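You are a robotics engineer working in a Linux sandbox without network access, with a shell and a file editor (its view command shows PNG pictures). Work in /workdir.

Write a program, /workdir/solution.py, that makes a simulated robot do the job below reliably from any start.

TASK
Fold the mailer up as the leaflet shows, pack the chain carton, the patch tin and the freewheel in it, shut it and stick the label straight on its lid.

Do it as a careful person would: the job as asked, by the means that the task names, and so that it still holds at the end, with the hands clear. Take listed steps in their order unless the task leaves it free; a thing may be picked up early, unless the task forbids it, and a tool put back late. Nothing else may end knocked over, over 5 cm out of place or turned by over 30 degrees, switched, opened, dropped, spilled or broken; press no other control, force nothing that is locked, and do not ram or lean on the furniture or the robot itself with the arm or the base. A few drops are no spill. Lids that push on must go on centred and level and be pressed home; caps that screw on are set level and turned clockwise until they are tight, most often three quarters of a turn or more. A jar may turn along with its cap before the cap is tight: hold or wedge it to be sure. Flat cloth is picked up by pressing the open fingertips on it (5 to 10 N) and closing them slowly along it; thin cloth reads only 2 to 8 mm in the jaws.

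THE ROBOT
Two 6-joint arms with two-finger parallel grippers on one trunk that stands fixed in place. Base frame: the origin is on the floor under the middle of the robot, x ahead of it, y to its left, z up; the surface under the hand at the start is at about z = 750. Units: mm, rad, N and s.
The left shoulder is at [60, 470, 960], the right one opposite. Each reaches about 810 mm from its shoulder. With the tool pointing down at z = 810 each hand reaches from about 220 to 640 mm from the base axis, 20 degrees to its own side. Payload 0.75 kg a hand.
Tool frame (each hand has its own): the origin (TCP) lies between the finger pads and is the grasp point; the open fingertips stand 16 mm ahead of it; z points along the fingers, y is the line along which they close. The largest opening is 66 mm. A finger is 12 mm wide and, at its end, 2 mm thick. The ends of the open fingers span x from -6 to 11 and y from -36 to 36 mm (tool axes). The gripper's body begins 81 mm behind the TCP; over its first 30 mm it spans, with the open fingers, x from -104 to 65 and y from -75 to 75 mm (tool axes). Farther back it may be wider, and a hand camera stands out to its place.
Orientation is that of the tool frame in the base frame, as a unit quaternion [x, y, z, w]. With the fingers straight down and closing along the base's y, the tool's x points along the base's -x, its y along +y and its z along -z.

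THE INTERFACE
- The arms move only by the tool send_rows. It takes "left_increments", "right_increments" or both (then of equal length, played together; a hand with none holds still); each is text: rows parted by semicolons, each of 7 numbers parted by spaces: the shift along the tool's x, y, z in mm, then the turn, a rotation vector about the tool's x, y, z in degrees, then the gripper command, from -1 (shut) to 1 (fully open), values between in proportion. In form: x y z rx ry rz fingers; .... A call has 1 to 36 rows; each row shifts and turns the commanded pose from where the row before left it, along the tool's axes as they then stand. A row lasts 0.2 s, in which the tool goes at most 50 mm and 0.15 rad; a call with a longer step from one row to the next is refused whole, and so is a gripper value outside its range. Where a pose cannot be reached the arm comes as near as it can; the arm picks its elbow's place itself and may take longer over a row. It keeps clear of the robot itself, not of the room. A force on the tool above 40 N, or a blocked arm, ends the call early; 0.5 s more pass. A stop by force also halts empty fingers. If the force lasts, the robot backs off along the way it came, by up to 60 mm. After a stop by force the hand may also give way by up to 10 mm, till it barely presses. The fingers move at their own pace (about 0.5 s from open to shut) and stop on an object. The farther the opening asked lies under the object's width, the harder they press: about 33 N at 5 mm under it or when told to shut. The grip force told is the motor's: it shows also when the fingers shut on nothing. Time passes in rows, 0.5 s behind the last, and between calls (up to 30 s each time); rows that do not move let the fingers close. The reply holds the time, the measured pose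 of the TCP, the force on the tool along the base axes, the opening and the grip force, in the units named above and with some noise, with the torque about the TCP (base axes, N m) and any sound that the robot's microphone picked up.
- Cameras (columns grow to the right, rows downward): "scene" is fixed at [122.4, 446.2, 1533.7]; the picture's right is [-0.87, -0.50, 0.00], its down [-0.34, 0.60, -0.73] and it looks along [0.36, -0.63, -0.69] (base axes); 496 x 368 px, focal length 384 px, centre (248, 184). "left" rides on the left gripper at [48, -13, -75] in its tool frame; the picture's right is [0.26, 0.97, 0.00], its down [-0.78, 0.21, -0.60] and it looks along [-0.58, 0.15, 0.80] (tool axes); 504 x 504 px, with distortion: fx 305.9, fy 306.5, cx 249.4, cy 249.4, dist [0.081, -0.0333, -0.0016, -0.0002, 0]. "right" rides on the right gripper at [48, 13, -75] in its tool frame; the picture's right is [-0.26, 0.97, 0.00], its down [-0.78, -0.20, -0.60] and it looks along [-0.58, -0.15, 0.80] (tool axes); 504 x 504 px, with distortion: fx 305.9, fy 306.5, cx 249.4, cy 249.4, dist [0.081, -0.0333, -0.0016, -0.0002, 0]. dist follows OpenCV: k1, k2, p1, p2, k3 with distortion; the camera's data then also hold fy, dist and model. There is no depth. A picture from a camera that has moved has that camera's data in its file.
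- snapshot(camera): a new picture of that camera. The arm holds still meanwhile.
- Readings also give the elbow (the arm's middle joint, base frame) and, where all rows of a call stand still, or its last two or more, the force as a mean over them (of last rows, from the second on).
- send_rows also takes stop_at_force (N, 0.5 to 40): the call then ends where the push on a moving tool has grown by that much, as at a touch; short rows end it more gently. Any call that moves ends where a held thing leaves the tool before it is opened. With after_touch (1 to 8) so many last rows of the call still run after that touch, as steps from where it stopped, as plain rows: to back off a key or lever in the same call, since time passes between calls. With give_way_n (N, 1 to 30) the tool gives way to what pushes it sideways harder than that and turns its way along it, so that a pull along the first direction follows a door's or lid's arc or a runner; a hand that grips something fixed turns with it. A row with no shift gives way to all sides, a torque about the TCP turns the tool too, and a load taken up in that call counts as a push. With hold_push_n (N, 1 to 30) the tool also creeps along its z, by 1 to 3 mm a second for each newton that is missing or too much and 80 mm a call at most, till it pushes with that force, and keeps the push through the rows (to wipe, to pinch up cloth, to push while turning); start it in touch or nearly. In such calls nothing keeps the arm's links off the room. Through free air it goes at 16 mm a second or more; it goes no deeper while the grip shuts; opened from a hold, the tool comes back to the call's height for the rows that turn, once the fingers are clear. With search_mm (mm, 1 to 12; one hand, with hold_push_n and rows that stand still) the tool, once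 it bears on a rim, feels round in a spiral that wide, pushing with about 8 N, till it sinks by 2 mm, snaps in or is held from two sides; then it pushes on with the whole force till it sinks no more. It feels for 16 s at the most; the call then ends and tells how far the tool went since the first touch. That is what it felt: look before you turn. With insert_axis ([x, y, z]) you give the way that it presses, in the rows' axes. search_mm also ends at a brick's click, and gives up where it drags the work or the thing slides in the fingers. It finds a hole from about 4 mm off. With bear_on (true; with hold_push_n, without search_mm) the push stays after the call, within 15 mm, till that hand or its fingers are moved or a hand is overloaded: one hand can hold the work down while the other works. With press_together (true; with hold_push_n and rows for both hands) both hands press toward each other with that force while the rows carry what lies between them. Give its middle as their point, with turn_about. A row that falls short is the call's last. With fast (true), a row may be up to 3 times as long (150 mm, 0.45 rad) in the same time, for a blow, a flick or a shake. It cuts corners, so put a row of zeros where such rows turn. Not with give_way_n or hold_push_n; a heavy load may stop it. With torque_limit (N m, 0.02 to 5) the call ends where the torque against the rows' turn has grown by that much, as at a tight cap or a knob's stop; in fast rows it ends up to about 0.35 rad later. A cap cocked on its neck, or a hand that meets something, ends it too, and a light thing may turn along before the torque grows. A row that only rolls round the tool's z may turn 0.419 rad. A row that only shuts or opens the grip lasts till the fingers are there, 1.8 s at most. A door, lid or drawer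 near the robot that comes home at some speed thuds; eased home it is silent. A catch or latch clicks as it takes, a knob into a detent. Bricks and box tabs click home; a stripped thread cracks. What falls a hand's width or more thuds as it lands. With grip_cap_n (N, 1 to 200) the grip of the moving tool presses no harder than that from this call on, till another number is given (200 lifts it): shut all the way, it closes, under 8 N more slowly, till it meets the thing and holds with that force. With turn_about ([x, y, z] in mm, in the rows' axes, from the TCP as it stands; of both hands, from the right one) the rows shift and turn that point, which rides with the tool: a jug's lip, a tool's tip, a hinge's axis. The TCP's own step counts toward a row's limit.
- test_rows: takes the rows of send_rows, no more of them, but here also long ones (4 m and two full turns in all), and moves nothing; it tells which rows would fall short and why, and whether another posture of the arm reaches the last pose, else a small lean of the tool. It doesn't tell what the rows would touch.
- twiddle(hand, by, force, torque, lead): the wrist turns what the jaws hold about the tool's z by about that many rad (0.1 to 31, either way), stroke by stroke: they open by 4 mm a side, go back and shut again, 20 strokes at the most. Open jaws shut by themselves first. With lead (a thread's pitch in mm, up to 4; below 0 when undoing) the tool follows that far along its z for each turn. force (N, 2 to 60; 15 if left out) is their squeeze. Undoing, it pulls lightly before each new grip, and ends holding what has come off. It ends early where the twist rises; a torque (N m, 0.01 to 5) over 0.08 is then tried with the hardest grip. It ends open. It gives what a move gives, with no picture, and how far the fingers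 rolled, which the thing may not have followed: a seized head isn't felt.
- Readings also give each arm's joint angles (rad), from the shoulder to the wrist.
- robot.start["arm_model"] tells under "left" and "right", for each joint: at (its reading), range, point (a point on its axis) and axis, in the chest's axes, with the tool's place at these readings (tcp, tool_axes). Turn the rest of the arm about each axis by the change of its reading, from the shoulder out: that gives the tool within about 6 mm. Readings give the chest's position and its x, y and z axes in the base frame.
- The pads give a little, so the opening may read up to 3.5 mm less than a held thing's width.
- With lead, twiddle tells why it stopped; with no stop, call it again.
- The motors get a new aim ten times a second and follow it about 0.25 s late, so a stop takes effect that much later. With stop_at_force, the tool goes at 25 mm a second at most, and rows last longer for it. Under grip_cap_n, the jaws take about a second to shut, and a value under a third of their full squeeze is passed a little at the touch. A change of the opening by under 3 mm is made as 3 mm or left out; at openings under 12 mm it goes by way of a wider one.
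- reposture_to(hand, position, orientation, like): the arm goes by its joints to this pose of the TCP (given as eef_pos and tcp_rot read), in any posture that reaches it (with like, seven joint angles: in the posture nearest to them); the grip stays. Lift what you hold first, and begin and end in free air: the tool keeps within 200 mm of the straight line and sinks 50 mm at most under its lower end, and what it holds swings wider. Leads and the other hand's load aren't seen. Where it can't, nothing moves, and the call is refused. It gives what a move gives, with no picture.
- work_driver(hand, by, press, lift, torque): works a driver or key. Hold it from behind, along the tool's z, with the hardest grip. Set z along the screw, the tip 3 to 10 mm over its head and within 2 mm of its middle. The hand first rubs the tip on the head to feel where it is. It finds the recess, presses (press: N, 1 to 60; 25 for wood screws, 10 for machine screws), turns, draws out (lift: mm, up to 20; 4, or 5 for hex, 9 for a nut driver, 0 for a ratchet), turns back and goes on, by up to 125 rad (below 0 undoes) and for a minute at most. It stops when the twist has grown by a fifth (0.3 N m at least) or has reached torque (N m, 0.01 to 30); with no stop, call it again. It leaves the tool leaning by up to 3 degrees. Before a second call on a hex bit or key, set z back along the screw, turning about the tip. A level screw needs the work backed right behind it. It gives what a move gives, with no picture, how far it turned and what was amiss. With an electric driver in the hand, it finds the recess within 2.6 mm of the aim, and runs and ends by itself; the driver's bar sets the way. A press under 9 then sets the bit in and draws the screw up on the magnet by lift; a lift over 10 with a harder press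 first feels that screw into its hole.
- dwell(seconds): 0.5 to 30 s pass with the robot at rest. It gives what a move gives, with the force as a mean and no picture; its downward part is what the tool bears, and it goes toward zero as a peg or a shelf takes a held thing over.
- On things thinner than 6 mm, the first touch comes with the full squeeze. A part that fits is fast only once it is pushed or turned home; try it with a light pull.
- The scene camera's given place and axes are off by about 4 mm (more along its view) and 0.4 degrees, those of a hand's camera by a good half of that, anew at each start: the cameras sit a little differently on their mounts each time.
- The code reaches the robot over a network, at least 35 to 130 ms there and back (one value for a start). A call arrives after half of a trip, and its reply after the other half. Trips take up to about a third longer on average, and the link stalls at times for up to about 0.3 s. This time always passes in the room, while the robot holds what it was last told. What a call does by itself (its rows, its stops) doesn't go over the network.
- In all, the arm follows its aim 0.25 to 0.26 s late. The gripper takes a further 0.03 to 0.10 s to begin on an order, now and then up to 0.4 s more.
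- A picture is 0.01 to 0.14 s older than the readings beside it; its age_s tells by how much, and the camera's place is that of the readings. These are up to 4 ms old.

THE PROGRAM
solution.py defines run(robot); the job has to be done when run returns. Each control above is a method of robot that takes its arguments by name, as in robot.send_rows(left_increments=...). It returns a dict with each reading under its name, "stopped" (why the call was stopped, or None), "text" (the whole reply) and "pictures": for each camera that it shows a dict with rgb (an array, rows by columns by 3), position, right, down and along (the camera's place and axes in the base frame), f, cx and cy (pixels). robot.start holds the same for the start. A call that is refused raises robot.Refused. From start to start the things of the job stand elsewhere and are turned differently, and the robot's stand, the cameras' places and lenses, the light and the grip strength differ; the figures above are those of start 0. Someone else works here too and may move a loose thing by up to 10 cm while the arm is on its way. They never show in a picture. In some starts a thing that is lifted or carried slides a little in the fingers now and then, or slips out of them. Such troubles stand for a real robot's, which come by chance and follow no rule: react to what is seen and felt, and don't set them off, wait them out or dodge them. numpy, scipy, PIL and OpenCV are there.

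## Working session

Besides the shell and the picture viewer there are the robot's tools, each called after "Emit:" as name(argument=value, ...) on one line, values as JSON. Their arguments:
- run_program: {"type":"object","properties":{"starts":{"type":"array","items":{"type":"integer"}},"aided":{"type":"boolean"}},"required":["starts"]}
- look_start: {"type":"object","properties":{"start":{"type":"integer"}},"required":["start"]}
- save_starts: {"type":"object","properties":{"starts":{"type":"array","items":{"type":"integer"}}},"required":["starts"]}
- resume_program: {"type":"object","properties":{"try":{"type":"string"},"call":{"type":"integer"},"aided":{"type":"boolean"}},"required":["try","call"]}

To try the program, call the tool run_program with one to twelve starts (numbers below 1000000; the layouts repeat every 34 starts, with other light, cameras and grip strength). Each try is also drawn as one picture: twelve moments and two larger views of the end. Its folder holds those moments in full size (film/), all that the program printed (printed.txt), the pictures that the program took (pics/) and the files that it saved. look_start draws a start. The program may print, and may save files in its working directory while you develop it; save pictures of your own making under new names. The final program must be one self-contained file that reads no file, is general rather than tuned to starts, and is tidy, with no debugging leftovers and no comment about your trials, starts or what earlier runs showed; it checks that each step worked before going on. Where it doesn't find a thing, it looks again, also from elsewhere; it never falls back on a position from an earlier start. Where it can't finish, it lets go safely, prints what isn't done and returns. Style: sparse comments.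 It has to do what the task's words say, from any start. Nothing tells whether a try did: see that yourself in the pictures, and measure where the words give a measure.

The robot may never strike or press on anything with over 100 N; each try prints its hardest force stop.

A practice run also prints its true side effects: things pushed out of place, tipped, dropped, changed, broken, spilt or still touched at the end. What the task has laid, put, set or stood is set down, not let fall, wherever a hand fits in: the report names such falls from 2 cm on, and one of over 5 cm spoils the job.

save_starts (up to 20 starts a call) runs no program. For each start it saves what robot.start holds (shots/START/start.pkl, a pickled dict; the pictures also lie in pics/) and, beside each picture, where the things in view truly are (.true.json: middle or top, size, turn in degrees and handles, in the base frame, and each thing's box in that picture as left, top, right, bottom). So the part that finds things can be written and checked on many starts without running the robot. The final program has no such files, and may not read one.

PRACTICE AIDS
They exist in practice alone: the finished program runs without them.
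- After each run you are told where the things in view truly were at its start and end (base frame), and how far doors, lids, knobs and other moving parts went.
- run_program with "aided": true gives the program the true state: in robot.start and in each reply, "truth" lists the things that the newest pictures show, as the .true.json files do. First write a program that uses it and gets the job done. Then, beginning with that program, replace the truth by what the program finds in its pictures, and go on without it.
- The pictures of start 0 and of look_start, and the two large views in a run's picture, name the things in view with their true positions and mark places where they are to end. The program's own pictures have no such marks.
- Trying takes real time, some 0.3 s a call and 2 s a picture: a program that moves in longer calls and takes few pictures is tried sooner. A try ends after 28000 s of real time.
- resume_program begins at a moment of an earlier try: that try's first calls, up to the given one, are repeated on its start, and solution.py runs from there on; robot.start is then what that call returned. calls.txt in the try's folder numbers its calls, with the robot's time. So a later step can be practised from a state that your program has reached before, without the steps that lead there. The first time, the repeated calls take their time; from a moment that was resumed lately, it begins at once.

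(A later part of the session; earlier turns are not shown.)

```bash
cd /workdir; cat src/a_core.py; cat dev/e60.py; cat dev/ed.py
```

```text
import re
from collections import namedtuple
from contextlib import suppress
from functools import cached_property
from itertools import product

import cv2
import numpy as np
from scipy.ndimage import gaussian_filter1d
from scipy.optimize import least_squares
from scipy.spatial.transform import Rotation as Rot

TABLE = 750.0
HANDS = ('left', 'right')
SIDE = {'left': -1, 'right': 1}
JOINTS = [0, 1, 3, 4, 5, 6]
EX, EY, EZ = np.eye(3)


class Failed(Exception):
    pass


def vec(*v):
    return np.array(v, float)


def unit(v):
    v = np.asarray(v, float)
    return v / np.linalg.norm(v)


def sind(deg):
    return np.sin(np.radians(deg))


def cosd(deg):
    return np.cos(np.radians(deg))


def expm(w):
    a = np.sqrt(w @ w)
    if a < 1e-12:
        return np.eye(3)
    x, y, z = w / a
    K = np.array([[0, -z, y], [z, 0, -x], [-y, x, 0]])
    return np.eye(3) + np.sin(a) * K + (1 - np.cos(a)) * K @ K


def logm(R):
    return Rot.from_matrix(R).as_rotvec()


def rot(axis, deg):
    return expm(unit(axis) * np.radians(deg))


def frame(z, y):
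    z = unit(z)
    y = unit(np.asarray(y, float) - z * np.dot(y, z))
    return np.column_stack([np.cross(y, z), y, z])


def cross(a, b):
    return a[..., [1, 2, 0]] * b[..., [2, 0, 1]] - a[..., [2, 0, 1]] * b[..., [1, 2, 0]]


DOWN = frame(-EZ, EY)
TIP = vec(4.7, 0, 16)
# The gripper's bulk behind its fingertips, as boxes in the tool's axes
BULK = np.array([((-25, -76, -117), (21, 76, -90)), ((-120, -23, -157), (-70, 23, -110)),
                 ((-80, -38, -215), (30, 38, -117)), ((20, -28, -112), (64, 28, -88))], float)
TRUNK_EDGE = np.array([(x, y, z) for x, z in ((178, 838), (178, 808), (148, 838)) for y in range(-600, 600, 12)], float)


def gap(p, R, points):
    """The least distance of points from the bulk of a hand at a pose."""
    local = ((points - p) @ R)[:, None]
    return np.linalg.norm(local - np.clip(local, BULK[:, 0], BULK[:, 1]), axis=2).min()


class Arm:
    """Kinematics of one arm. Poses are those of the point between the fingertips."""
    STIFFNESS = vec(150, 320, 330, 50, 115, 30) * 1000

    def __init__(self, name, start):
        self.name = name
        m = start['arm_model'][name]
        self.at = np.array(m['at'])[JOINTS]
        self.limits = np.array(m['range'])[JOINTS]
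        self.axes = np.array([unit(m['axis'][j]) for j in JOINTS])
        self.points = np.array(m['point'])[JOINTS] + vec(0, 0, round(start['chest position'][2]))
        self.tcp = np.array(m['tcp']) + vec(0, 0, round(start['chest position'][2]))
        self.tool = Rot.from_matrix(np.array(m['tool_axes']).T).as_matrix()
        self.offset = np.zeros(6)
        self.mount = np.zeros(6)
        self.read(start)
        self.opening = 66.0
        self.settle()

    def settle(self):
        """Take the measured pose as the commanded one."""
        self.cmd, self.push = self.raw, np.zeros(3)
        self.goal = self.q.copy()
        self.lag = np.zeros(6)

    def stall(self):
        """Take it that the command has stopped short where the arm is."""
        self.goal = self.q.copy()
        self.cmd = self.fk(self.q - self.lag)[:2]

    def fk(self, q):
        R, t = np.eye(3), np.zeros(3)
        axes, points = np.empty((6, 3)), np.empty((6, 3))
        for j in range(6):
            axes[j], points[j] = R @ self.axes[j], R @ self.points[j] + t
            Q = expm(axes[j] * (q[j] - self.at[j]))
            R, t = Q @ R, Q @ (t - points[j]) + points[j]
        p = R @ self.tcp + t
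        return p, R @ self.tool, cross(axes, p - points).T, axes.T

    def true(self, q):
        p, R, Jp, Jr = self.fk(q + self.offset)
        return p + R @ TIP, R, Jp + cross(Jr.T, R @ TIP).T, Jr

    def ik(self, p, R, q):
        q = q.copy()
        for _ in range(40):
            p0, R0, Jp, Jr = self.true(q)
            e = np.r_[p - p0, 200 * logm(R @ R0.T)]
            if np.abs(e).max() < .02:
                break
            J = np.vstack([Jp, 200 * Jr])
            d = np.linalg.solve(J.T @ J + np.eye(6), J.T @ e)
            q += d * min(1, .3 / np.abs(d).max())
        return q, np.abs(e).max()

    def posture(self, p, R):
        """Joint angles for a pose, with the elbow up and the wrist unflipped; None if out of reach."""
        for roll in (0, 2, -2):
            q, miss = self.ik(p, R, vec(np.arctan2(*(p - self.points[0])[1::-1]), .4, 1.3, 0, 1.2, roll))
            if q[4] < 0:
                q[3:] = q[3] + np.pi, -q[4], q[5] + np.pi
            q[3:] = (q[3:] + np.pi) % (2 * np.pi) - np.pi
            if miss < 1 and self.within(q):
                return q
        return None

    def within(self, q):
        return (q > self.limits[:, 0] + .03).all() and (q < self.limits[:, 1] - .03).all()

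    def read(self, reply):
        n = self.name
        self.raw = np.array(reply[n + '_eef_pos']), Rot.from_quat(reply[n + '_tcp_rot']).as_matrix()
        q = np.array(reply[n + '_joint angles'])[JOINTS]
        p, _, Jp, _ = self.fk(q)
        self.q = q + Jp.T @ np.linalg.solve(Jp @ Jp.T + 3e3 * np.eye(3), self.raw[0] - p)
        self.width = reply[n + '_gripper_width']
        self.force = np.array(reply[n + '_force'])

    @property
    def pose(self):
        return self.true(self.q)[:2]

    @property
    def aim(self):
        return self.true(self.goal)[:2]

    def friction(self, q):
        """How far the joints rest off their command after turning up and after turning down."""
        p, R = self.fk(q)[:2]
        reach = np.linalg.norm((p - 200 * R[:, 2] - self.points[1])[:2]) - 450
        return vec(-2.5, -11 + .028 * reach, -8, -2, 0, -3) / 1000, vec(2.5, 27 + .075 * reach, 7.5, 2, 7, 3) / 1000

    def trim(self, gain):
        """Put a miss in free air down to the command, so that the next row makes up for it."""
        p0, R0 = self.fk(self.goal)[:2]
        p1, R1 = self.fk(self.goal + gain * (self.q - self.goal))[:2]
        self.cmd = self.cmd[0] + p1 - p0, R1 @ R0.T @ self.cmd[1]

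    def row(self, q, opening, push):
        """One row towards joint angles q, leading each joint by its friction and by what it takes to push."""
        lo, hi = self.friction(q)
        self.lag = np.clip(self.lag - (q - self.goal) * (hi - lo) / .004, lo, hi)
        self.goal, self.opening, self.push = q, opening, push
        p1, R1 = self.fk(q - self.lag + push @ self.true(q)[2] / self.STIFFNESS)[:2]
        p0, R0 = self.cmd
        shift, turn = R0.T @ (p1 - p0), logm(R0.T @ R1)
        shift *= min(1, 49.5 / max(np.linalg.norm(shift), 1e-9))
        turn *= min(1, .148 / max(np.linalg.norm(turn), 1e-9))
        row = np.round(np.r_[shift, np.degrees(turn), opening / 33 - 1], 3)
        self.cmd = p0 + R0 @ row[:3], R0 @ expm(np.radians(row[3:6]))
        return ' '.join('%.3f' % x for x in row)


def camera_pose(pic):
    R = np.column_stack([pic['right'], pic['down'], pic['along']])
    return np.array(pic['position'], float), Rot.from_matrix(R).as_matrix()


def project(pic, X, pose):
    c = (np.asarray(X, float) - pose[0]) @ pose[1]
    z = np.maximum(c[..., 2], 1e-3)
    x, y = c[..., 0] / z, c[..., 1] / z
    if 'dist' in pic:
        k1, k2, p1, p2, k3 = pic['dist']
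        r2 = np.minimum(x * x + y * y, 2.0)
        k = 1 + k1 * r2 + k2 * r2 ** 2 + k3 * r2 ** 3
        x, y = x * k + 2 * p1 * x * y + p2 * (r2 + 2 * x * x), y * k + p1 * (r2 + 2 * y * y) + 2 * p2 * x * y
    return np.clip(np.stack([pic['f'] * x + pic['cx'], pic.get('fy', pic['f']) * y + pic['cy']], -1), -9999, 9999)


def sample(img, px):
    px = px.astype(np.float32)
    shape = px.shape[:-1]
    px = px.reshape(shape[0], -1, 2)
    return cv2.remap(img, px[..., 0], px[..., 1], cv2.INTER_LINEAR).reshape(shape + img.shape[2:])


def nudge(pose, x):
    return pose[0] + x[:3], expm(x[3:6]) @ pose[1]
RAD=11
@guarded
def run(b,robot,V):
    s=1
    p,R=b.arms['left'].aim
    firm=(*b.about_back((p,R),5),None,-18*EZ)
    b.do(-1,[firm],rest=2)
    for angles in ((-15,),(15,),(35,),(55,),0,(75,),(95,)):
        if not angles: b.do(-1,[(*b.about_back(firm,-2),None,-12*EZ)],rest=1); continue
        way = [(*b.inner_finger(s, [(93.3 - RAD * sind(a), 64.3 + RAD * cosd(a), 12, 56)])[0], b.towards(s, -cosd(a), 0, -sind(a)) * 7) for a in angles]
        b.do(s,way,3); b.note('curl')
    b.roll_side(1)
    b.click_tabs(1)
def sub(f,a,b,n=1):
    s=open(f).read(); assert s.count(a)>=1,(f,a); assert n==0 or s.count(a)==n,(f,a,s.count(a)); open(f,'w').write(s.replace(a,b))
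def between(f,a,b,new):
    s=open(f).read(); i=s.index(a); j=s.index(b,i) if b else len(s); open(f,'w').write(s[:i]+new+s[j:])
```

```bash
cd /workdir; cat src/c_bot.py src/d_box.py
```

```text
FINGER = np.array([(x, y, -back) for back, xs, ys in ((0, (-5, 5), (0, 2)), (16, (-11, 10), (1, 8)), (78, (-34, 32), (6, 32)))
                   for x in xs for y in ys], float)
OPEN_FINGERS = np.vstack([(FINGER + 33 * EY) * [1, s, 1] for s in (-1, 1)])


class View:
    """A picture together with the readings at its time."""

    def __init__(self, pic, arm=None):
        self.pic, self.arm = pic, arm
        if arm:
            self.q, self.width = arm.q.copy(), arm.width
            p, R = camera_pose(pic)
            self.eye = arm.raw[1].T @ (p - arm.raw[0]) - TIP, arm.raw[1].T @ R

    @property
    def pose(self):
        if not self.arm:
            return camera_pose(self.pic)
        p, R = self.arm.true(self.q)[:2]
        c, C = nudge(self.arm.eye, self.arm.mount)
        return p + R @ c, R @ C

    @cached_property
    def free(self):
        """Where the hand's own fingers don't hide the view."""
        mask = np.zeros(self.pic['rgb'].shape[:2], np.uint8)
        mask[2:-2, 2:-2] = 1
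        for s in (-1, 1) if self.arm else ():
            px = project(self.pic, (FINGER + EY * self.width / 2) * [1, s, 1], self.eye)
            cv2.fillConvexPoly(mask, cv2.convexHull(px.astype(np.int32)), 0)
        return cv2.erode(mask, np.ones((9, 9), np.uint8), borderValue=1)

    @cached_property
    def logs(self):
        return np.log(cv2.GaussianBlur(self.pic['rgb'].astype(np.float32), (0, 0), .7) + 10)

    def flatten(self, image, points):
        """An image's values at a grid of points in the room; NaN where they aren't in view."""
        px = project(self.pic, points, self.pose)
        return np.where(sample(self.free, px) > 0, sample(image.astype(np.float32), px), np.nan)


class Bot:
    def __init__(self, robot):
        self.robot, self.reply, self.clicks, self.busy = robot, robot.start, 0, HANDS
        self.arms = {h: Arm(h, robot.start) for h in HANDS}
        for h, arm in self.arms.items():
            arm.eye = View(robot.start['pictures'][h], arm).eye

    def update(self, reply):
        self.reply = reply
        self.clicks += ''.join(re.findall(r'heard:.*', reply.get('text', ''))).count('click')
        for arm in self.arms.values():
            arm.read(reply)

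    def look(self, camera):
        return View(self.robot.snapshot(camera=camera)['pictures'][camera], self.arms.get(camera))

    def move(self, speed=25, turn=6.5, rest=0, options=None, **ways):
        """Play ways of (point, orientation, opening, push) for one hand or both; speed is in mm a row."""
        count = max(len(w) for w in ways.values())
        plans = {h: self.plan((*self.arms[h].aim, self.arms[h].opening, self.arms[h].push), way, count) for h, way in ways.items()}
        steps = np.max([self.steps(plan, speed, turn) for plan in plans.values()], 0)
        paths = {h: self.follow(self.arms[h], self.arms[h].goal, plan, steps) for h, plan in plans.items()}
        self.play({h: p + p[-1:] * rest for h, p in paths.items()}, options)

    def go(self, speed=40, turn=7.5, **ways):
        """A move that ends in free air."""
        self.move(speed, turn, 1, **ways)
        for h in ways:
            self.arms[h].trim(.7)

    def swing(self, **goals):
        """Go by the joints to the given angles."""
        paths = {}
        for h, stops in goals.items():
            arm = self.arms[h]
            q0, paths[h] = arm.goal, []
            for q1 in map(np.array, stops):
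                paths[h] += [(q, arm.opening, 0 * EZ) for q in self.by_joints(arm, q0, q1)]
                q0 = q1
        count = max(len(p) for p in paths.values()) + 1
        self.play({h: p + p[-1:] * (count - len(p)) for h, p in paths.items()})

    def hop(self, height, avoid=None, **goals):
        """Go to poses (point, orientation, opening) by way of a height over the table, or higher to pass over points."""
        paths = {}
        for h, (p, R, opening) in goals.items():
            arm = self.arms[h]
            for level in TABLE + np.arange(height, height + 151, 25):
                over = np.r_[p[:2], max(p[2], level)]
                q = arm.posture(over, R)
                if q is None:
                    raise Failed('the %s hand cannot reach %s' % (h, np.round(over)))
                rise, across = self.rise(arm, level), []
                lowest = min(over[2], max(arm.aim[0][2], level))
                for x in self.by_joints(arm, rise[-1][0], q):
                    at, axes = arm.true(x)[:2]
                    across.append((arm.ik(at + EZ * max(lowest - at[2], 0), axes, x)[0], opening, 0 * EZ))
                if avoid is None or min(gap(*arm.true(x)[:2], avoid) for x, _, _ in across) > 12:
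                    break
            paths[h] = rise + across + self.line(arm, across[-1], [(p,)], 25)
        count = max(len(p) for p in paths.values()) + 1
        self.play({h: p + p[-1:] * (count - len(p)) for h, p in paths.items()})
        for h in goals:
            self.arms[h].trim(.7)

    def rise(self, arm, level):
        """Straight up, or somewhat towards the shoulder where the arm is stretched out."""
        p = arm.aim[0]
        for back in (0, 30, 60, 90):
            up = p + EZ * max(level - p[2], 0) + back * unit((arm.points[0] - p) * [1, 1, 0])
            with suppress(Failed):
                return self.line(arm, (arm.goal, arm.opening, arm.push), [(None, None, None, 0 * EZ), (up,)], 30)
        raise Failed('the %s hand cannot rise' % arm.name)

    def line(self, arm, first, way, speed):
        plan = self.plan((*arm.true(first[0])[:2], *first[1:]), way, len(way))
        return self.follow(arm, first[0], plan, self.steps(plan, speed, 7.5))

    @staticmethod
    def plan(first, way, count):
        plan = [first]
        for i in range(count):
            given = (*way[i], None, None, None) if i < len(way) else (None,) * 4
            plan.append(tuple(old if new is None else new for old, new in zip(plan[-1], given)))
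        return plan

    @staticmethod
    def steps(plan, speed, turn):
        return [max(1, int(np.ceil(max(np.linalg.norm(p1 - p0) / speed, np.degrees(np.linalg.norm(logm(R1 @ R0.T))) / turn,
                                       np.linalg.norm(f1 - f0) / 3) - .05)))
                for (p0, R0, _, f0), (p1, R1, _, f1) in zip(plan, plan[1:])]

    @staticmethod
    def follow(arm, q, plan, steps):
        path = []
        for (p0, R0, w0, f0), (p1, R1, w1, f1), n in zip(plan, plan[1:], steps):
            turn = logm(R1 @ R0.T)
            for f in np.arange(1, n + 1) / n:
                q, miss = arm.ik(p0 + (p1 - p0) * f, expm(turn * f) @ R0, q)
                q[5] -= np.clip(q[5] - np.clip(q[5], *arm.limits[5] + [.04, -.04]), -.12, .12)
                if miss > 1 or not arm.within(q):
                    raise Failed('the %s hand cannot reach %s %s' % (arm.name, np.round(p0 + (p1 - p0) * f), np.round(q, 2)))
                path.append((q, w0 + (w1 - w0) * f, f0 + (f1 - f0) * f))
        return path

    @staticmethod
    def by_joints(arm, q0, q1):
        poses = [arm.fk(q0 + (q1 - q0) * f)[:2] for f in np.linspace(0, 1, 7)]
        n = int(6 * max(max(np.linalg.norm(b[0] - a[0]) / 45, np.linalg.norm(logm(b[1] @ a[1].T)) / .14)
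                        for a, b in zip(poses, poses[1:]))) + 1
        return [q0 + (q1 - q0) * (i + 1) / n for i in range(n)]

    def play(self, paths, options=None):
        """Send the rows. After a jolt on a hand that only holds, or a row that falls a little short, the rest still runs."""
        self.busy = list(paths)
        holding = {h: (arm.goal, arm.opening, arm.push) for h, arm in self.arms.items() if h not in paths}
        while any(paths.values()):
            rows = {h + '_increments': '; '.join(self.arms[h].row(*x) for x in p[:36]) for h, p in paths.items()}
            try:
                self.update(self.robot.send_rows(**rows, **(options or {})))
            except self.robot.Refused as refusal:
                for h in paths:
                    self.arms[h].stall()
                raise Failed(refusal)
            why, done = self.reply['stopped'], 36
            short = re.search(r'out of reach.*?row (\d+).*?short by ([\d.]+)', self.reply.get('text', ''))
            if why:
                for h in paths if 'left the tool' in why else HANDS:
                    self.arms[h].settle()
                jolted = [h for h in holding if '(%s hand): the force' % h in why]
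                if not jolted and 'left the tool' not in why:
                    raise Failed(why)
                done = int(re.search(r'row (\d+)', why).group(1)) - len(jolted)
                paths = {**paths, **{h: [holding.pop(h)] * max(map(len, paths.values())) for h in jolted}}
            elif short:
                for h in paths:
                    self.arms[h].stall()
                if float(short.group(2)) > 6:
                    raise Failed('a hand is stopped short of its aim')
                done = int(short.group(1))
            paths = {h: p[done:] for h, p in paths.items()}

    def aim_camera(self, hand, target, along, distance, heading):
        """The hand's pose from which its camera looks along a direction at a target."""
        c, C = self.arms[hand].eye
        R = frame(along, heading) @ C.T
        return target - unit(along) * distance - R @ c, R


def calibrate(shots, place):
    """Fit the arms' reading errors and the blank's place to camera poses (view, pose, weight) in the blank's frame."""
    arms = list({view.arm for view, _, _ in shots})
    spread = np.r_[.025, .012, .012, .07, .04, .07, [2.0] * 3, [.004] * 3]
    floor = np.diag(vec(.4, .4, .4, .0012, .0012, .0012) ** 2)
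    whiten = [np.linalg.cholesky(np.linalg.inv(np.linalg.inv(w) + floor)).T for _, _, w in shots]

    def residuals(x):
        at = Place(*(place.xyt + x[:3] * [1, 1, .005]))
        for i, arm in enumerate(arms):
            arm.offset, arm.mount = (x[3 + 12 * i:15 + 12 * i] * spread).reshape(2, 6)
        out = [x[3:]]
        for arm in arms:
            q = next(view.q for view, _, _ in shots if view.arm is arm)
            out.append((arm.fk(q + arm.offset)[0] - arm.fk(q)[0]) / 6)
        for (view, (c, C), _), W in zip(shots, whiten):
            p, R = view.pose
            out.append(W @ np.r_[at.local(p) - c, logm(at.R.T @ R @ C.T)])
        return np.concatenate(out)

    fit = least_squares(residuals, np.zeros(3 + 12 * len(arms)), loss='soft_l1', f_scale=2.5)
    return Place(*(place.xyt + fit.x[:3] * [1, 1, .005])), residuals(fit.x)[15 * len(arms):].reshape(-1, 6)


def measure_blank(view, guess, reach, turn):
    """(view, camera pose in the blank's frame, weight) and the blank's rough place, or None if it isn't seen."""
    pose, home, best = view.pose, Place(0, 0, 0), None
    for place in search_blank(view.pic, pose, guess, reach, turn, 3):
        (c, C), weight, count, share = fit_camera(view.pic, (home(place.local(pose[0])), place.R.T @ pose[1]), home)
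        if count > 70 and share > .55 and (not best or count > best[0]):
            best = count, (view, (home.local(c), C), weight), place
            if share > .75:
                break
    return best and best[1:]


def locate(shot):
    """The blank's place from one camera pose in its frame."""
    view, (c, C), _ = shot
    p, R = view.pose
    yaw = logm(R @ C.T)[2]
    return Place(*(p - expm(EZ * yaw) @ c)[:2], yaw)


def mailer_panels():
    """name: (parent, point on the crease, direction away from the crease, outline in the flat blank)"""
    def both(half):
        return half + [(-u, v) for u, v in half[::-1]]

    panels = {
        'base': (None, (0, 0), (0, 1), both([(93.3, -56.5), (93.3, 56.5)])),
        'front': ('base', (0, -56.5), (0, -1), both([(4, -109.6), (9, -114), (10.5, -119.3), (90.3, -119.3), (90.3, -56.5)])),
        'back': ('base', (0, 56.5), (0, 1), both([(90.3, 56.5), (90.3, 119.4)])),
        'lid': ('back', (0, 119.4), (0, 1), both([(82.3, 119.4), (82.3, 229.1)])),
        'flap': ('lid', (0, 229.1), (0, 1), both([(77.5, 229.1), (77.5, 255), (76.5, 273), (70.5, 281.5), (60, 287.3)]))}
    ear = [(90, 60), (139.5, 60), (142.5, 63), (142.5, 102), (118.5, 116), (90, 118)]
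    sides = {
        'front ear': ('front', 90, [(u, -v) for u, v in ear]),
        'back ear': ('back', 90, ear),
        'outer': ('base', 93.3, [(93.3, -58), (156.3, -58), (156.3, 58), (93.3, 58)]),
        'top': ('outer', 156.3, [(156.3, -54), (163.1, -53.5), (163.1, 53.5), (156.3, 54)]),
        'inner': ('top', 163.1, [(163.1, -53.5), (224.3, -50.5), (224.3, 50.5), (163.1, 53.5)]),
        'wing': ('lid', 82, [(82, 121.5), (93, 123.5), (104, 129), (115, 139), (136.3, 169.5), (136.3, 204.3), (82, 223)])}
    for h, s in SIDE.items():
        for name, (parent, crease, outline) in sides.items():
            parent = h + ' ' + parent if parent in sides else parent
            panels[h + ' ' + name] = parent, (crease * s, 0), (s, 0), [(u * s, v) for u, v in outline]
    return {name: (parent, vec(*at, CARD / 2), vec(*away, 0), np.array(outline, float))
            for name, (parent, at, away, outline) in panels.items()}


PANELS = mailer_panels()


def panel_frames(place, folds):
    """For each panel (t, R), so that t + R @ p is where the point p of the flat blank lies. Folds are in degrees."""
    frames = {None: (place.origin, place.R)}
    for name, (parent, at, away, _) in PANELS.items():
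        t, R = frames[parent]
        Q = R @ rot(np.cross(away, EZ), folds.get(name, 0))
        frames[name] = t + R @ at - Q @ at, Q
    return frames


def panel_edges():
    """Points along every panel's outline, with their directions; creases count for the panel nearer the base."""
    points, names = [], []
    for name, (parent, at, away, outline) in PANELS.items():
        for a, b in zip(outline, np.roll(outline, -1, 0)):
            length = np.linalg.norm(b - a)
            if length > 9 and not (parent and np.abs(np.array([a, b]) @ away[:2] - at @ away).max() < .1):
                count = int(length / 6)
                points += [(*(a + (b - a) * (i + .5) / count), CARD / 2, *(b - a) / length, 0) for i in range(count)]
                names += [name] * count
    return np.array(points).reshape(-1, 2, 3), np.array(names)


EDGES, EDGE_PANELS = panel_edges()
PANEL_MAP = np.full((620, 620), -1, np.int32)
for number, (*_, corners) in enumerate(PANELS.values()):
    cv2.fillPoly(PANEL_MAP, [np.round(corners + 310).astype(np.int32)], number)


def carried_by(name):
    """A panel and all that hangs on it."""
    return [name] + [n for child, (parent, *_) in PANELS.items() if parent == name for n in carried_by(child)]


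def outline_points(place, folds):
    return np.vstack([t + EDGES[EDGE_PANELS == name, 0] @ R.T for name, (t, R) in panel_frames(place, folds).items() if name])


def visible_edges(eye, place, folds, names):
    """The points and directions of these panels' edges, and which of them no other panel hides."""
    frames = panel_frames(place, folds)
    points, along = [], []
    for name in names:
        t, R = frames[name]
        edges = EDGES[EDGE_PANELS == name]
        points.append(t + edges[:, 0] @ R.T + R[:, 2] * np.sign((eye - t) @ R[:, 2]) * CARD / 2)
        along.append(edges[:, 1] @ R.T)
    points = np.vstack(points)
    open_to_view = np.ones(len(points), bool)
    for number, name in enumerate(PANELS):
        t, R = frames[name]
        a, b = (points - t) @ R, (eye - t) @ R
        share = (CARD / 2 - a[:, 2]) / (b[2] - a[:, 2] + 1e-9)
        i, j = np.clip(np.round(a + share[:, None] * (b - a))[:, :2].T + 310, 0, 619).astype(int)
        open_to_view &= (PANEL_MAP[j, i] != number) | (share * np.linalg.norm(b - a, axis=1) < 3) | (share > 1)
    return points, np.vstack(along), open_to_view
```

```bash
cd /workdir; cat src/h_pack.py src/j_job.py
```

```text
# size; place in the mailer as u, v, z and turn; the grip's offset, height, width and lean
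Item = namedtuple('Item', 'size spot grip')
ITEMS = {
    'patch tin': Item((70, 40, 17), (-32, 4, 0, 90), (0, 2, 40, 12)),
    'freewheel': Item((68, 68, 17), (40, 4, 0, 90), (25, 2, 17, 17)),
    'chain carton': Item((100, 52, 18), (0, -2, 17, 0), (0, 4, 52, 18))}
ITEM_VIEWS = (.58, .18, 1.7, .63, .52, 2.74), (.78, .49, 1.06, .15, 1.89, .42), (.24, .12, 1.47, .46, 1.97, .35)
EASY_REACH = 545
BLANK_POINTS = np.vstack([MARKS, np.argwhere(PANEL_MAP[::20, ::20].T >= 0) * 20 - 310])


def footprint(name, place):
    half = np.array(ITEMS[name].size[:2]) / 2
    points = grid(*(np.linspace(-h, h, 9) for h in half)).reshape(-1, 2)
    if name == 'freewheel':
        points *= np.minimum(1, half[0] / (np.linalg.norm(points, axis=1, keepdims=True) + 1e-9))
    return place.flat(points, 0)


def clearance(name, place, obstacles):
    """How far a thing is from the nearest of some (points, margin)."""
    half, round_off = np.array(ITEMS[name].size[:2]) / 2, 34 * (name == 'freewheel')
    return min(np.linalg.norm(np.maximum(np.abs(place.local(points)[:, :2]) - half + round_off, 0), axis=1).min() - round_off - margin
               for points, margin in obstacles)


class Packer(Closer):
    def __init__(self, robot):
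        super().__init__(robot)
        self.items, self.packed, self.carried, self.left_edge = {}, [], None, None

    def survey(self):
        """Find the things that still lie on the table."""
        self.stand_by(-1, height=190)
        views, wanted = [], [name for name in ITEMS if name not in self.packed]
        for q in ITEM_VIEWS + FIRST_VIEWS['left']:
            self.swing(left=[q])
            views.append(self.look('left'))
            if len(views) >= len(ITEM_VIEWS):
                found = {name: max((find_pattern(v, name, ITEMS[name].size[2], Place(440, 130, 0), 300) for v in views), key=lambda f: f[0])
                         for name in wanted}
                self.items = {name: place for name, (score, place) in found.items() if score > .7}
                if len(self.items) == len(wanted):
                    break
        return views

    def need(self, names):
        if any(name not in self.items for name in names):
            self.survey()
        for name in names:
            if name not in self.items:
                raise Failed('the %s is not to be seen' % name)

    def obstacles(self):
        return np.vstack([outline_points(self.box, self.folds), TRUNK_EDGE])

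    def neighbours(self, name):
        return [(footprint(other, place), 22) for other, place in self.items.items() if other != name]

    def free_place(self, name, obstacles, on_the_way=None):
        """A place in easy reach and off the obstacles. With obstacles on the way, it is one that the thing can slide to."""
        now, best = self.items[name], (-np.inf, None)
        for x, y in grid(np.arange(300, 610, 8), np.arange(60, 380, 8)).reshape(-1, 2):
            out = vec(x, y) - self.arms['left'].points[0, :2]
            radial = np.arctan2(out[1], out[0])
            for yaw in now.xyt[2:] if on_the_way else (0, np.pi / 2, radial):
                place = Place(x, y, yaw)
                points = footprint(name, place)
                reach = EASY_REACH + 45 * (1 if name == 'freewheel' else max(np.cos(2 * (yaw - radial)), 0))
                if np.linalg.norm(out) > reach or points[:, 0].min() < 275 or points[:, 1].max() > min(self.left_edge - 9, 320):
                    continue
                score = np.clip(clearance(name, place, obstacles), -8 if on_the_way else -99, 3) + points[:, 1].min() / 40 + x / 200
                score -= np.linalg.norm(place.origin - now.origin) / (25 if on_the_way else 400)
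                if on_the_way and score > best[0]:
                    score += 3 * min(0, *(clearance(name, Place(*xyt), on_the_way) for xyt in np.linspace(now.xyt, place.xyt, 6)[1:]))
                best = max(best, (score, place), key=lambda b: b[0])
        return best[1]

    def slide(self, name, goal):
        """Draw a thing nearer with the shut fingers on its top."""
        now = self.items[name]
        grip = unit(goal.origin - now.origin) * (17 if name == 'freewheel' else 8) + ITEMS[name].size[2] * EZ
        a, b = now.origin + grip, goal.origin + grip
        self.reach(-1, (a + 25 * EZ, self.leaning(-1, a), 0), 70, self.obstacles())
        self.do(-1, [(a,), (None, None, None, -7 * EZ)], 8)
        self.do(-1, [(p, self.leaning(-1, p)) for p in np.linspace(a, b, 5)[1:]], 10, rest=1)
        self.note('slid')
        self.do(-1, [(None, None, None, 0 * EZ), (b + 40 * EZ,)], 15)
        self.items[name] = goal

    def item_grip(self, name, place, flip, z=0):
        offset, height, _, lean = ITEMS[name].grip
        return place((0, offset, z + height)), place.R @ rot(EY, -lean) @ frame(-EZ, flip * EY)

    def choose_grip(self, name, goal, z):
        """The turns of the thing's and the goal's frames, and the hand's way round, that take the least joint motion."""
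        arm, options = self.arms['left'], []
        turns = np.radians(np.arange(0, 360, 30 if name == 'freewheel' else 180))
        for flip in (1, -1):
            ends = []
            for place, level, tried in ((self.items[name], 0, turns), (goal, z, turns[:1] if z else turns)):
                ends.append([])
                for turn in tried:
                    p, R = self.item_grip(name, Place(*(place.xyt + [0, 0, turn])), flip, level)
                    q = [arm.posture(x, R) for x in (p, p + 100 * EZ, p - 70 * R[:, 2] + 50 * EZ)]
                    room = min(gap(x, R, self.obstacles()) for x in (p, p + 35 * EZ, p - 70 * R[:, 2]))
                    if all(x is not None for x in q) and room > 12 and (p + OPEN_FINGERS @ R.T)[:, 0].min() > 184:
                        ends[-1].append((turn, q[0]))
            options += [(np.abs(q0 - q1).sum() + 3 * abs(q0[3]) + abs(q1[3]), a, b, flip) for a, q0 in ends[0] for b, q1 in ends[1]]
        return min(options)[1:] if options else None

    def close_look(self, name, place):
        score, seen = find_pattern(self.look('left'), name, ITEMS[name].size[2], place, 30)
        change = (seen.xyt[2] - place.xyt[2] + np.pi / 2) % np.pi - np.pi / 2
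        self.note('close %.2f %s' % (score, (seen.xyt - place.xyt) * [1, 1, 57.3]))
        if score < .6 or abs(change) > .3:
            raise Failed('the %s is no longer where it was' % name)
        return Place(*seen.xyt[:2], place.xyt[2] + change)

    def take(self, name, turn, flip):
        """Pick a thing up after two close looks."""
        width, place = ITEMS[name].grip[2], Place(*(self.items[name].xyt + [0, 0, turn]))
        p, R = self.item_grip(name, place, flip)
        self.reach(-1, (p - 70 * R[:, 2], R, 66), 110, self.obstacles())
        place = self.close_look(name, place)
        p, R = self.item_grip(name, place, flip)
        self.go(15, left=[(p + 28 * EZ, R, 66)])
        if np.linalg.norm(self.close_look(name, place).origin - place.origin) > 6:
            raise Failed('the %s is no longer where it was' % name)
        self.do(-1, [(None, None, min(width + 20, 66)), (None,), (p + 6 * EZ,), (p,), (None, None, None, -3 * EZ), (None, None, 0, 0 * EZ)], 8, rest=5)
        self.note('gripped')
        if not self.holds(name) or self.arms['left'].width > width + 5:
            raise Failed('the %s is not in the fingers' % name)
        self.carried = name, p, R
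        self.do(-1, [(p + 15 * EZ,)], 8, rest=2)
        self.check_grip(name)

    def holds(self, name):
        return self.arms['left'].width > ITEMS[name].grip[2] - 11

    def check_grip(self, name):
        if not self.holds(name):
            raise Failed('the %s has slipped out' % name)

    def put(self, name, p, rise, highest=99):
        """Lower a thing step by step till it rests, and let it go."""
        arm = self.arms['left']
        for z in [*np.arange(arm.aim[0][2] - p[2] - 12, 4, -12), 0]:
            self.check_grip(name)
            self.do(-1, [(p + z * EZ,)], 8, rest=1)
            if arm.pose[0][2] - arm.aim[0][2] > 6:
                break
        if arm.pose[0][2] - p[2] > highest:
            raise Failed('the %s does not go in' % name)
        self.do(-1, [(p + z * EZ, None, None, -3 * EZ)], 8, rest=1)
        self.note('down %d' % z)
        self.check_grip(name)
        self.carried = None
        self.do(-1, [(None, None, ITEMS[name].grip[2] + 8, 0 * EZ), (None,), (None,), (p + max(rise, z + 20) * EZ,)], 15)

    def put_back(self):
        """Set what the left hand still carries down where it came from."""
        if self.carried and self.holds(self.carried[0]):
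            name, p, R = self.carried
            if self.box.local(self.arms['left'].pose[0])[0] > -170:
                self.go(20, left=[(np.r_[self.arms['left'].pose[0][:2], TABLE + 95], None, 0, 0 * EZ), (self.at(-1, 190, -15, 90),)])
            self.reach(-1, (p + 40 * EZ, R, 0), 40, self.obstacles())
            self.put(name, p, 45)
        self.carried = None

    def park(self, name, goal):
        grip = self.choose_grip(name, goal, 0)
        self.take(name, grip[0], grip[2])
        p, R = self.item_grip(name, Place(*(goal.xyt + [0, 0, grip[1]])), grip[2])
        self.reach(-1, (p + 42 * EZ, R, 0), 42, self.obstacles())
        self.put(name, p, 45)
        self.items[name] = goal

    def clear_table(self, spot):
        """Take the things out of the room that the folding needs."""
        flat = [(self.box.flat(BLANK_POINTS, 0), 6)]
        needed = flat + [(Place(*(self.box.xyt + spot.xyt) / 2).flat(BLANK_POINTS, 0), 6), (spot.flat(BLANK_POINTS, 0), 12),
                         (spot.flat(vec((-150, 84), (-150, -84), (-232, 0)), 0), 24)]
        for attempt in range(10):
            self.need(ITEMS)
            in_the_way = [name for name, place in self.items.items() if clearance(name, place, needed) < -4]
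            if not in_the_way:
                return
            name = min(in_the_way, key=lambda n: self.from_shoulder(-1, self.items[n].origin))
            goal = self.free_place(name, needed + self.neighbours(name))
            if clearance(name, goal, needed + self.neighbours(name)) < -3:
                name = min((n for n in ITEMS if n != name), key=lambda n: footprint(n, self.items[n])[:, 1].min() + 999 * (n in in_the_way))
                goal = self.free_place(name, needed + self.neighbours(name))
            if self.choose_grip(name, goal, 0):
                self.park(name, goal)
                if in_the_way != [name]:
                    continue
            else:
                others = self.neighbours(name)
                self.slide(name, self.free_place(name, needed + others, flat + others))
            self.survey()
        raise Failed('the table is not cleared')

    def berth(self, name):
        u, v, _, turn = ITEMS[name].spot
        return Place(*self.box((u, v, 0))[:2], self.box.xyt[2] + np.radians(turn))

    def look_inside(self):
        """Count as packed what shows in the box, on its floor or on the other things."""
        self.reach(-1, (*self.aim_camera('left', self.at(-1, 65, -5, 20), -EZ, 230, self.towards(-1, 1, 0, 0)), 66), 190)
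        view = self.look('left')
        for name, item in ITEMS.items():
            score, place = max((find_pattern(view, name, z + CARD + item.size[2], self.box, 60) for z in (0, 17, 34)), key=lambda f: f[0])
            self.note('inside %s %.2f %s' % (name, score, self.box.local(place.origin)))
            if score > .6 and abs(self.box.local(place.origin)[1]) < 40 and name not in self.packed:
                self.packed.append(name)
        self.stand_by(-1, height=190)

    def pack(self, name):
        """Carry a thing low to the box, lift it over the wall and set it down inside."""
        if name in self.packed:
            return
        z = ITEMS[name].spot[2] + CARD
        self.need([name])
        grip = self.choose_grip(name, self.berth(name), z)
        if not grip:
            others = self.neighbours(name) + [(self.box.flat(grid(*[np.linspace(-1, 1, 12)] * 2).reshape(-1, 2) * [94, 58], 0), 40)]
            self.slide(name, self.free_place(name, others, others))
            raise Failed('the %s had to be drawn nearer' % name)
        start, end, flip = grip
        self.take(name, start, flip)
        self.reach(-1, (self.at(-1, 235, -20, 40), self.item_grip(name, Place(*(self.berth(name).xyt + [0, 0, end])), flip)[1], 0), 40, self.obstacles())
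        self.check_grip(name)
        self.sense(1)
        p, R = self.item_grip(name, Place(*(self.berth(name).xyt + [0, 0, end])), flip, z)
        self.go(20, left=[(self.at(-1, 190, -15, 85), R), (p + (85 - z) * EZ,)])
        self.note('over')
        self.put(name, p, 85 - z, 42 - z)
        self.packed.append(name)
        del self.items[name]
        self.do(-1, [(self.at(-1, 190, -30, 100),)], 25)
        self.sense(1, -1)


class Job(Labeller):
    def __init__(self, robot):
        super().__init__(robot)
        self.spot, self.ready = None, False

    def gauge(self, views, guess, reach, turn):
        """Measure the flat blank from several postures, and with it how the arms' readings are off."""
        shots, place = [], None
        for h, postures in views.items():
            for q in postures:
                self.swing(**{h: [q]})
                found = measure_blank(self.look(h), *((place, 75, 14) if place else (guess, reach, turn)))
                if found:
                    shots.append(found[0])
                    place = place or found[1]
            self.swing(**{h: [PARK]})
        if min(sum(view.arm is arm for view, _, _ in shots) for arm in self.arms.values()) < 2:
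            raise Failed('the flat mailer is not to be seen')
        self.box, self.misfit = calibrate(shots, place)
        for arm in self.arms.values():
            arm.settle()

    def find_blank(self, guess):
        for q in FIRST_VIEWS['right'][1::-1] + FIRST_VIEWS['right'][2:]:
            self.swing(right=[q])
            found = measure_blank(self.look('right'), guess, 120, 30)
            if found:
                self.box = locate(found[0])
                return
        raise Failed('the flat mailer is not to be seen')

    def slide_blank(self, spot):
        """Slide the flat blank to a spot with a fingertip of each hand."""
        left = min(vec((-120, 85, 4), (-190, 0, 4), (-120, -85, 4)),
                   key=lambda p: self.from_shoulder(-1, self.box(p)) + 3 * max(290 - self.box(p)[0], 0) - p[1] / 2)
        miss = spot.xyt - self.box.xyt
        miss[:2] += 4 * unit(miss[:2])
        places = [Place(*(self.box.xyt + miss * f)) for f in np.linspace(0, 1, 6)]
        ways = {HAND[s]: [(at(p), self.leaning(s, at(p))) for at in places] for s, p in ((-1, left), (1, (115, 85, 4)))}
        self.hop(110, **{h: (way[0][0] + 20 * EZ, way[0][1], 0) for h, way in ways.items()})
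        self.move(10, **{h: [way[0], (None, None, None, -7 * EZ)] for h, way in ways.items()})
        self.move(10, 3, 1, **{h: way[1:] for h, way in ways.items()})
        self.go(25, **{h: [(None, None, None, 0 * EZ), (way[-1][0] + 60 * EZ,), (way[-1][0] + 90 * EZ, None, 66)] for h, way in ways.items()})

    def lay_out(self):
        """Clear the table and draw the flat blank to the spot that both hands reach."""
        self.swing(left=[PARK], right=[PARK])
        if not self.box:
            self.gauge(dict(reversed(FIRST_VIEWS.items())), Place(340, -150, -np.pi / 2), 160, 50)
        else:
            self.find_blank(self.box)
        feeder = self.find_label().flat(grid(np.linspace(-30, 100, 8), (-60, 60)).reshape(-1, 2))
        self.swing(right=[PARK])
        views = self.survey()
        back, self.left_edge = room_behind(views, self.items.values()), table_end(views, np.arange(280, 600, 3), np.arange(200, 440, 3))
        x = min(back - 298, 348)
        y = (feeder[:, 1] + np.interp(feeder[:, 0] - x, (25, 90, 130), (335, 275, 200))).max()
        self.spot = Place(x, np.clip(y, -25, 10), -np.pi / 2)
        self.note('room %d %d %d spot %s' % (back, self.left_edge, self.wall, self.spot.origin))
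        for attempt in range(6):
            self.clear_table(self.spot)
            self.swing(left=[PARK], right=[PARK])
            miss = self.spot.xyt - self.box.xyt
            if -5 < miss[0] < 6 and abs(miss[1]) < 9 and abs(miss[2]) < np.radians(2.5):
                return self.gauge({h: CLOSE_VIEWS + (STAND_BY,) for h in HANDS}, self.box, 60, 12)
            self.slide_blank(self.spot)
            self.swing(left=[PARK], right=[PARK])
            self.find_blank(self.spot)
            self.note('drawn')
        raise Failed('the flat mailer does not slide into place')

    def centre(self):
        """Slide the mailer back to its spot if it has wandered: by its rolled wall, or under a fingertip of each hand."""
        for attempt in range(3):
            miss, shut = self.box.xyt - self.spot.xyt, self.folds['lid'] > 72
            near = max(-10, 322 - self.spot.xyt[0]) < miss[0] < 13 and abs(miss[1]) < 20 and abs(miss[2]) < np.radians(6)
            if near or self.label_pinch or self.label_laid or 12 < self.folds['lid'] and not shut:
                return
            self.back_off()
            sides = (1,) if self.rolled[1] and not shut else (-1, 1)
            for s in sides:
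                if shut:
                    self.hold(s, 70, -5, (35, 5, -130), LID + 2, 8)
                elif self.rolled[1]:
                    self.hold_side(s, push=0)
                else:
                    self.hold(s, *(45, 4, (15, -15, 177)) if self.folds[HAND[s] + ' outer'] > 10 else (125, 0, (25, 0, -130)), push=8)
            places = [Place(*xyt) for xyt in np.linspace(self.box.xyt, self.spot.xyt, 6)[1:]]
            grips = {HAND[s]: self.arms[HAND[s]].aim for s in sides}
            self.move(10, 3, 1, **{h: [(at(self.box.local(p)), at.R @ self.box.R.T @ R) for at in places] for h, (p, R) in grips.items()})
            self.box = self.spot
            self.back_off()
            self.sense(1, -1)
            self.note('centred')

    def back_off(self):
        """Let go and draw the hands back along their fingers, the one that holds the mailer down last."""
        self.put_back()
        for h in sorted(HANDS, key=lambda h: h not in self.busy):
            arm, springy = self.arms[h], self.squeezed[SIDE[h]] and not self.rolled[SIDE[h]]
            arm.opening = 0 if h == 'right' and self.label_pinch else 66 if springy else min(arm.width + 18, 66)
            step = -15 if arm.pose[0][2] < TABLE + 230 else 0
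            rows = '; '.join('0 0 %d 0 0 0 %.3f' % (z, arm.opening / 33 - 1) for z in [0] * 3 + [step] * (4 + springy) + [0])
            for attempt in range(3):
                self.update(self.robot.send_rows(**{h + '_increments': rows}, grip_cap_n=200))
                if not self.reply['stopped']:
                    break
            arm.settle()
        self.stand_by(*[-1] if self.label_pinch else [1, -1])

    def work(self, step, *args, loose=(), tries=4):
        """Do a step. After a mishap let go, look at what has become of things, and go on from there."""
        for attempt in range(tries):
            try:
                if attempt:
                    self.back_off()
                    self.look_again(loose, attempt)
                if self.ready:
                    self.centre()
                return step(*args)
            except Failed as trouble:
                self.note('!! %s %s: %s' % (step.__name__, args, trouble))
                if attempt == tries - 1:
                    raise

    def look_again(self, loose, attempt):
        self.items = {}
        if self.ready:
            self.sense(*[-1] if self.label_pinch else [1, -1], loose=loose)
        if self.rolled[-1] and self.folds['lid'] < -12 and len(self.packed) < len(ITEMS):
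            self.look_inside()
        elif self.ready and not self.rolled[-1] and attempt > 1:
            self.clear_table(self.spot)

    def fold(self):
        self.work(self.lay_out, tries=6)
        self.ready = True
        for s in (1, -1):
            self.work(self.fold_back_ear, s, loose=[HAND[s] + ' back ear'])
        front = ['front', 'left front ear', 'right front ear']
        self.work(self.raise_front, loose=front)
        self.work(self.overfold_front, loose=front)
        for s in (-1, 1):
            self.work(self.fold_front_ear, s, loose=front)
        for s, roll in ((1, self.roll_right_side), (-1, self.roll_left_side)):
            self.work(self.lift_side, s, loose=[HAND[s] + ' outer', HAND[s] + ' inner'])
            self.clicks = 0
            self.work(roll, loose=[HAND[s] + ' outer'] + ['back', 'left back ear'] * (s == 1))

    def fill(self):
        self.spot = Place(350, *self.spot.xyt[1:])
        self.work(self.bend_lid_back)
        self.items = {}
        for name in ITEMS:
            self.work(self.pack, name, tries=7)

    def close(self):
        self.work(self.shut, loose=['left wing', 'right wing'])

    def label(self):
        self.spot = Place(372, *self.spot.xyt[1:])
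        self.work(self.stick_label)
        self.inspect_label()

    def give_up(self):
        with suppress(Exception):
            if self.label_pinch:
                self.return_label()
        self.label_pinch = None
        with suppress(Exception):
            self.put_back()
        with suppress(Exception):
            self.back_off()


def run(robot):
    job = Job(robot)
    stages = {'folded': job.fold, 'packed': job.fill, 'shut': job.close, 'labelled': job.label}
    for name, stage in list(stages.items()):
        try:
            stage()
        except Exception as trouble:
            job.give_up()
            print('Stopped, as %s. Not done: the mailer is not %s.' % (trouble, ', not '.join(stages)))
            return
        del stages[name]
    print('The mailer is folded, packed, shut and labelled.')
```

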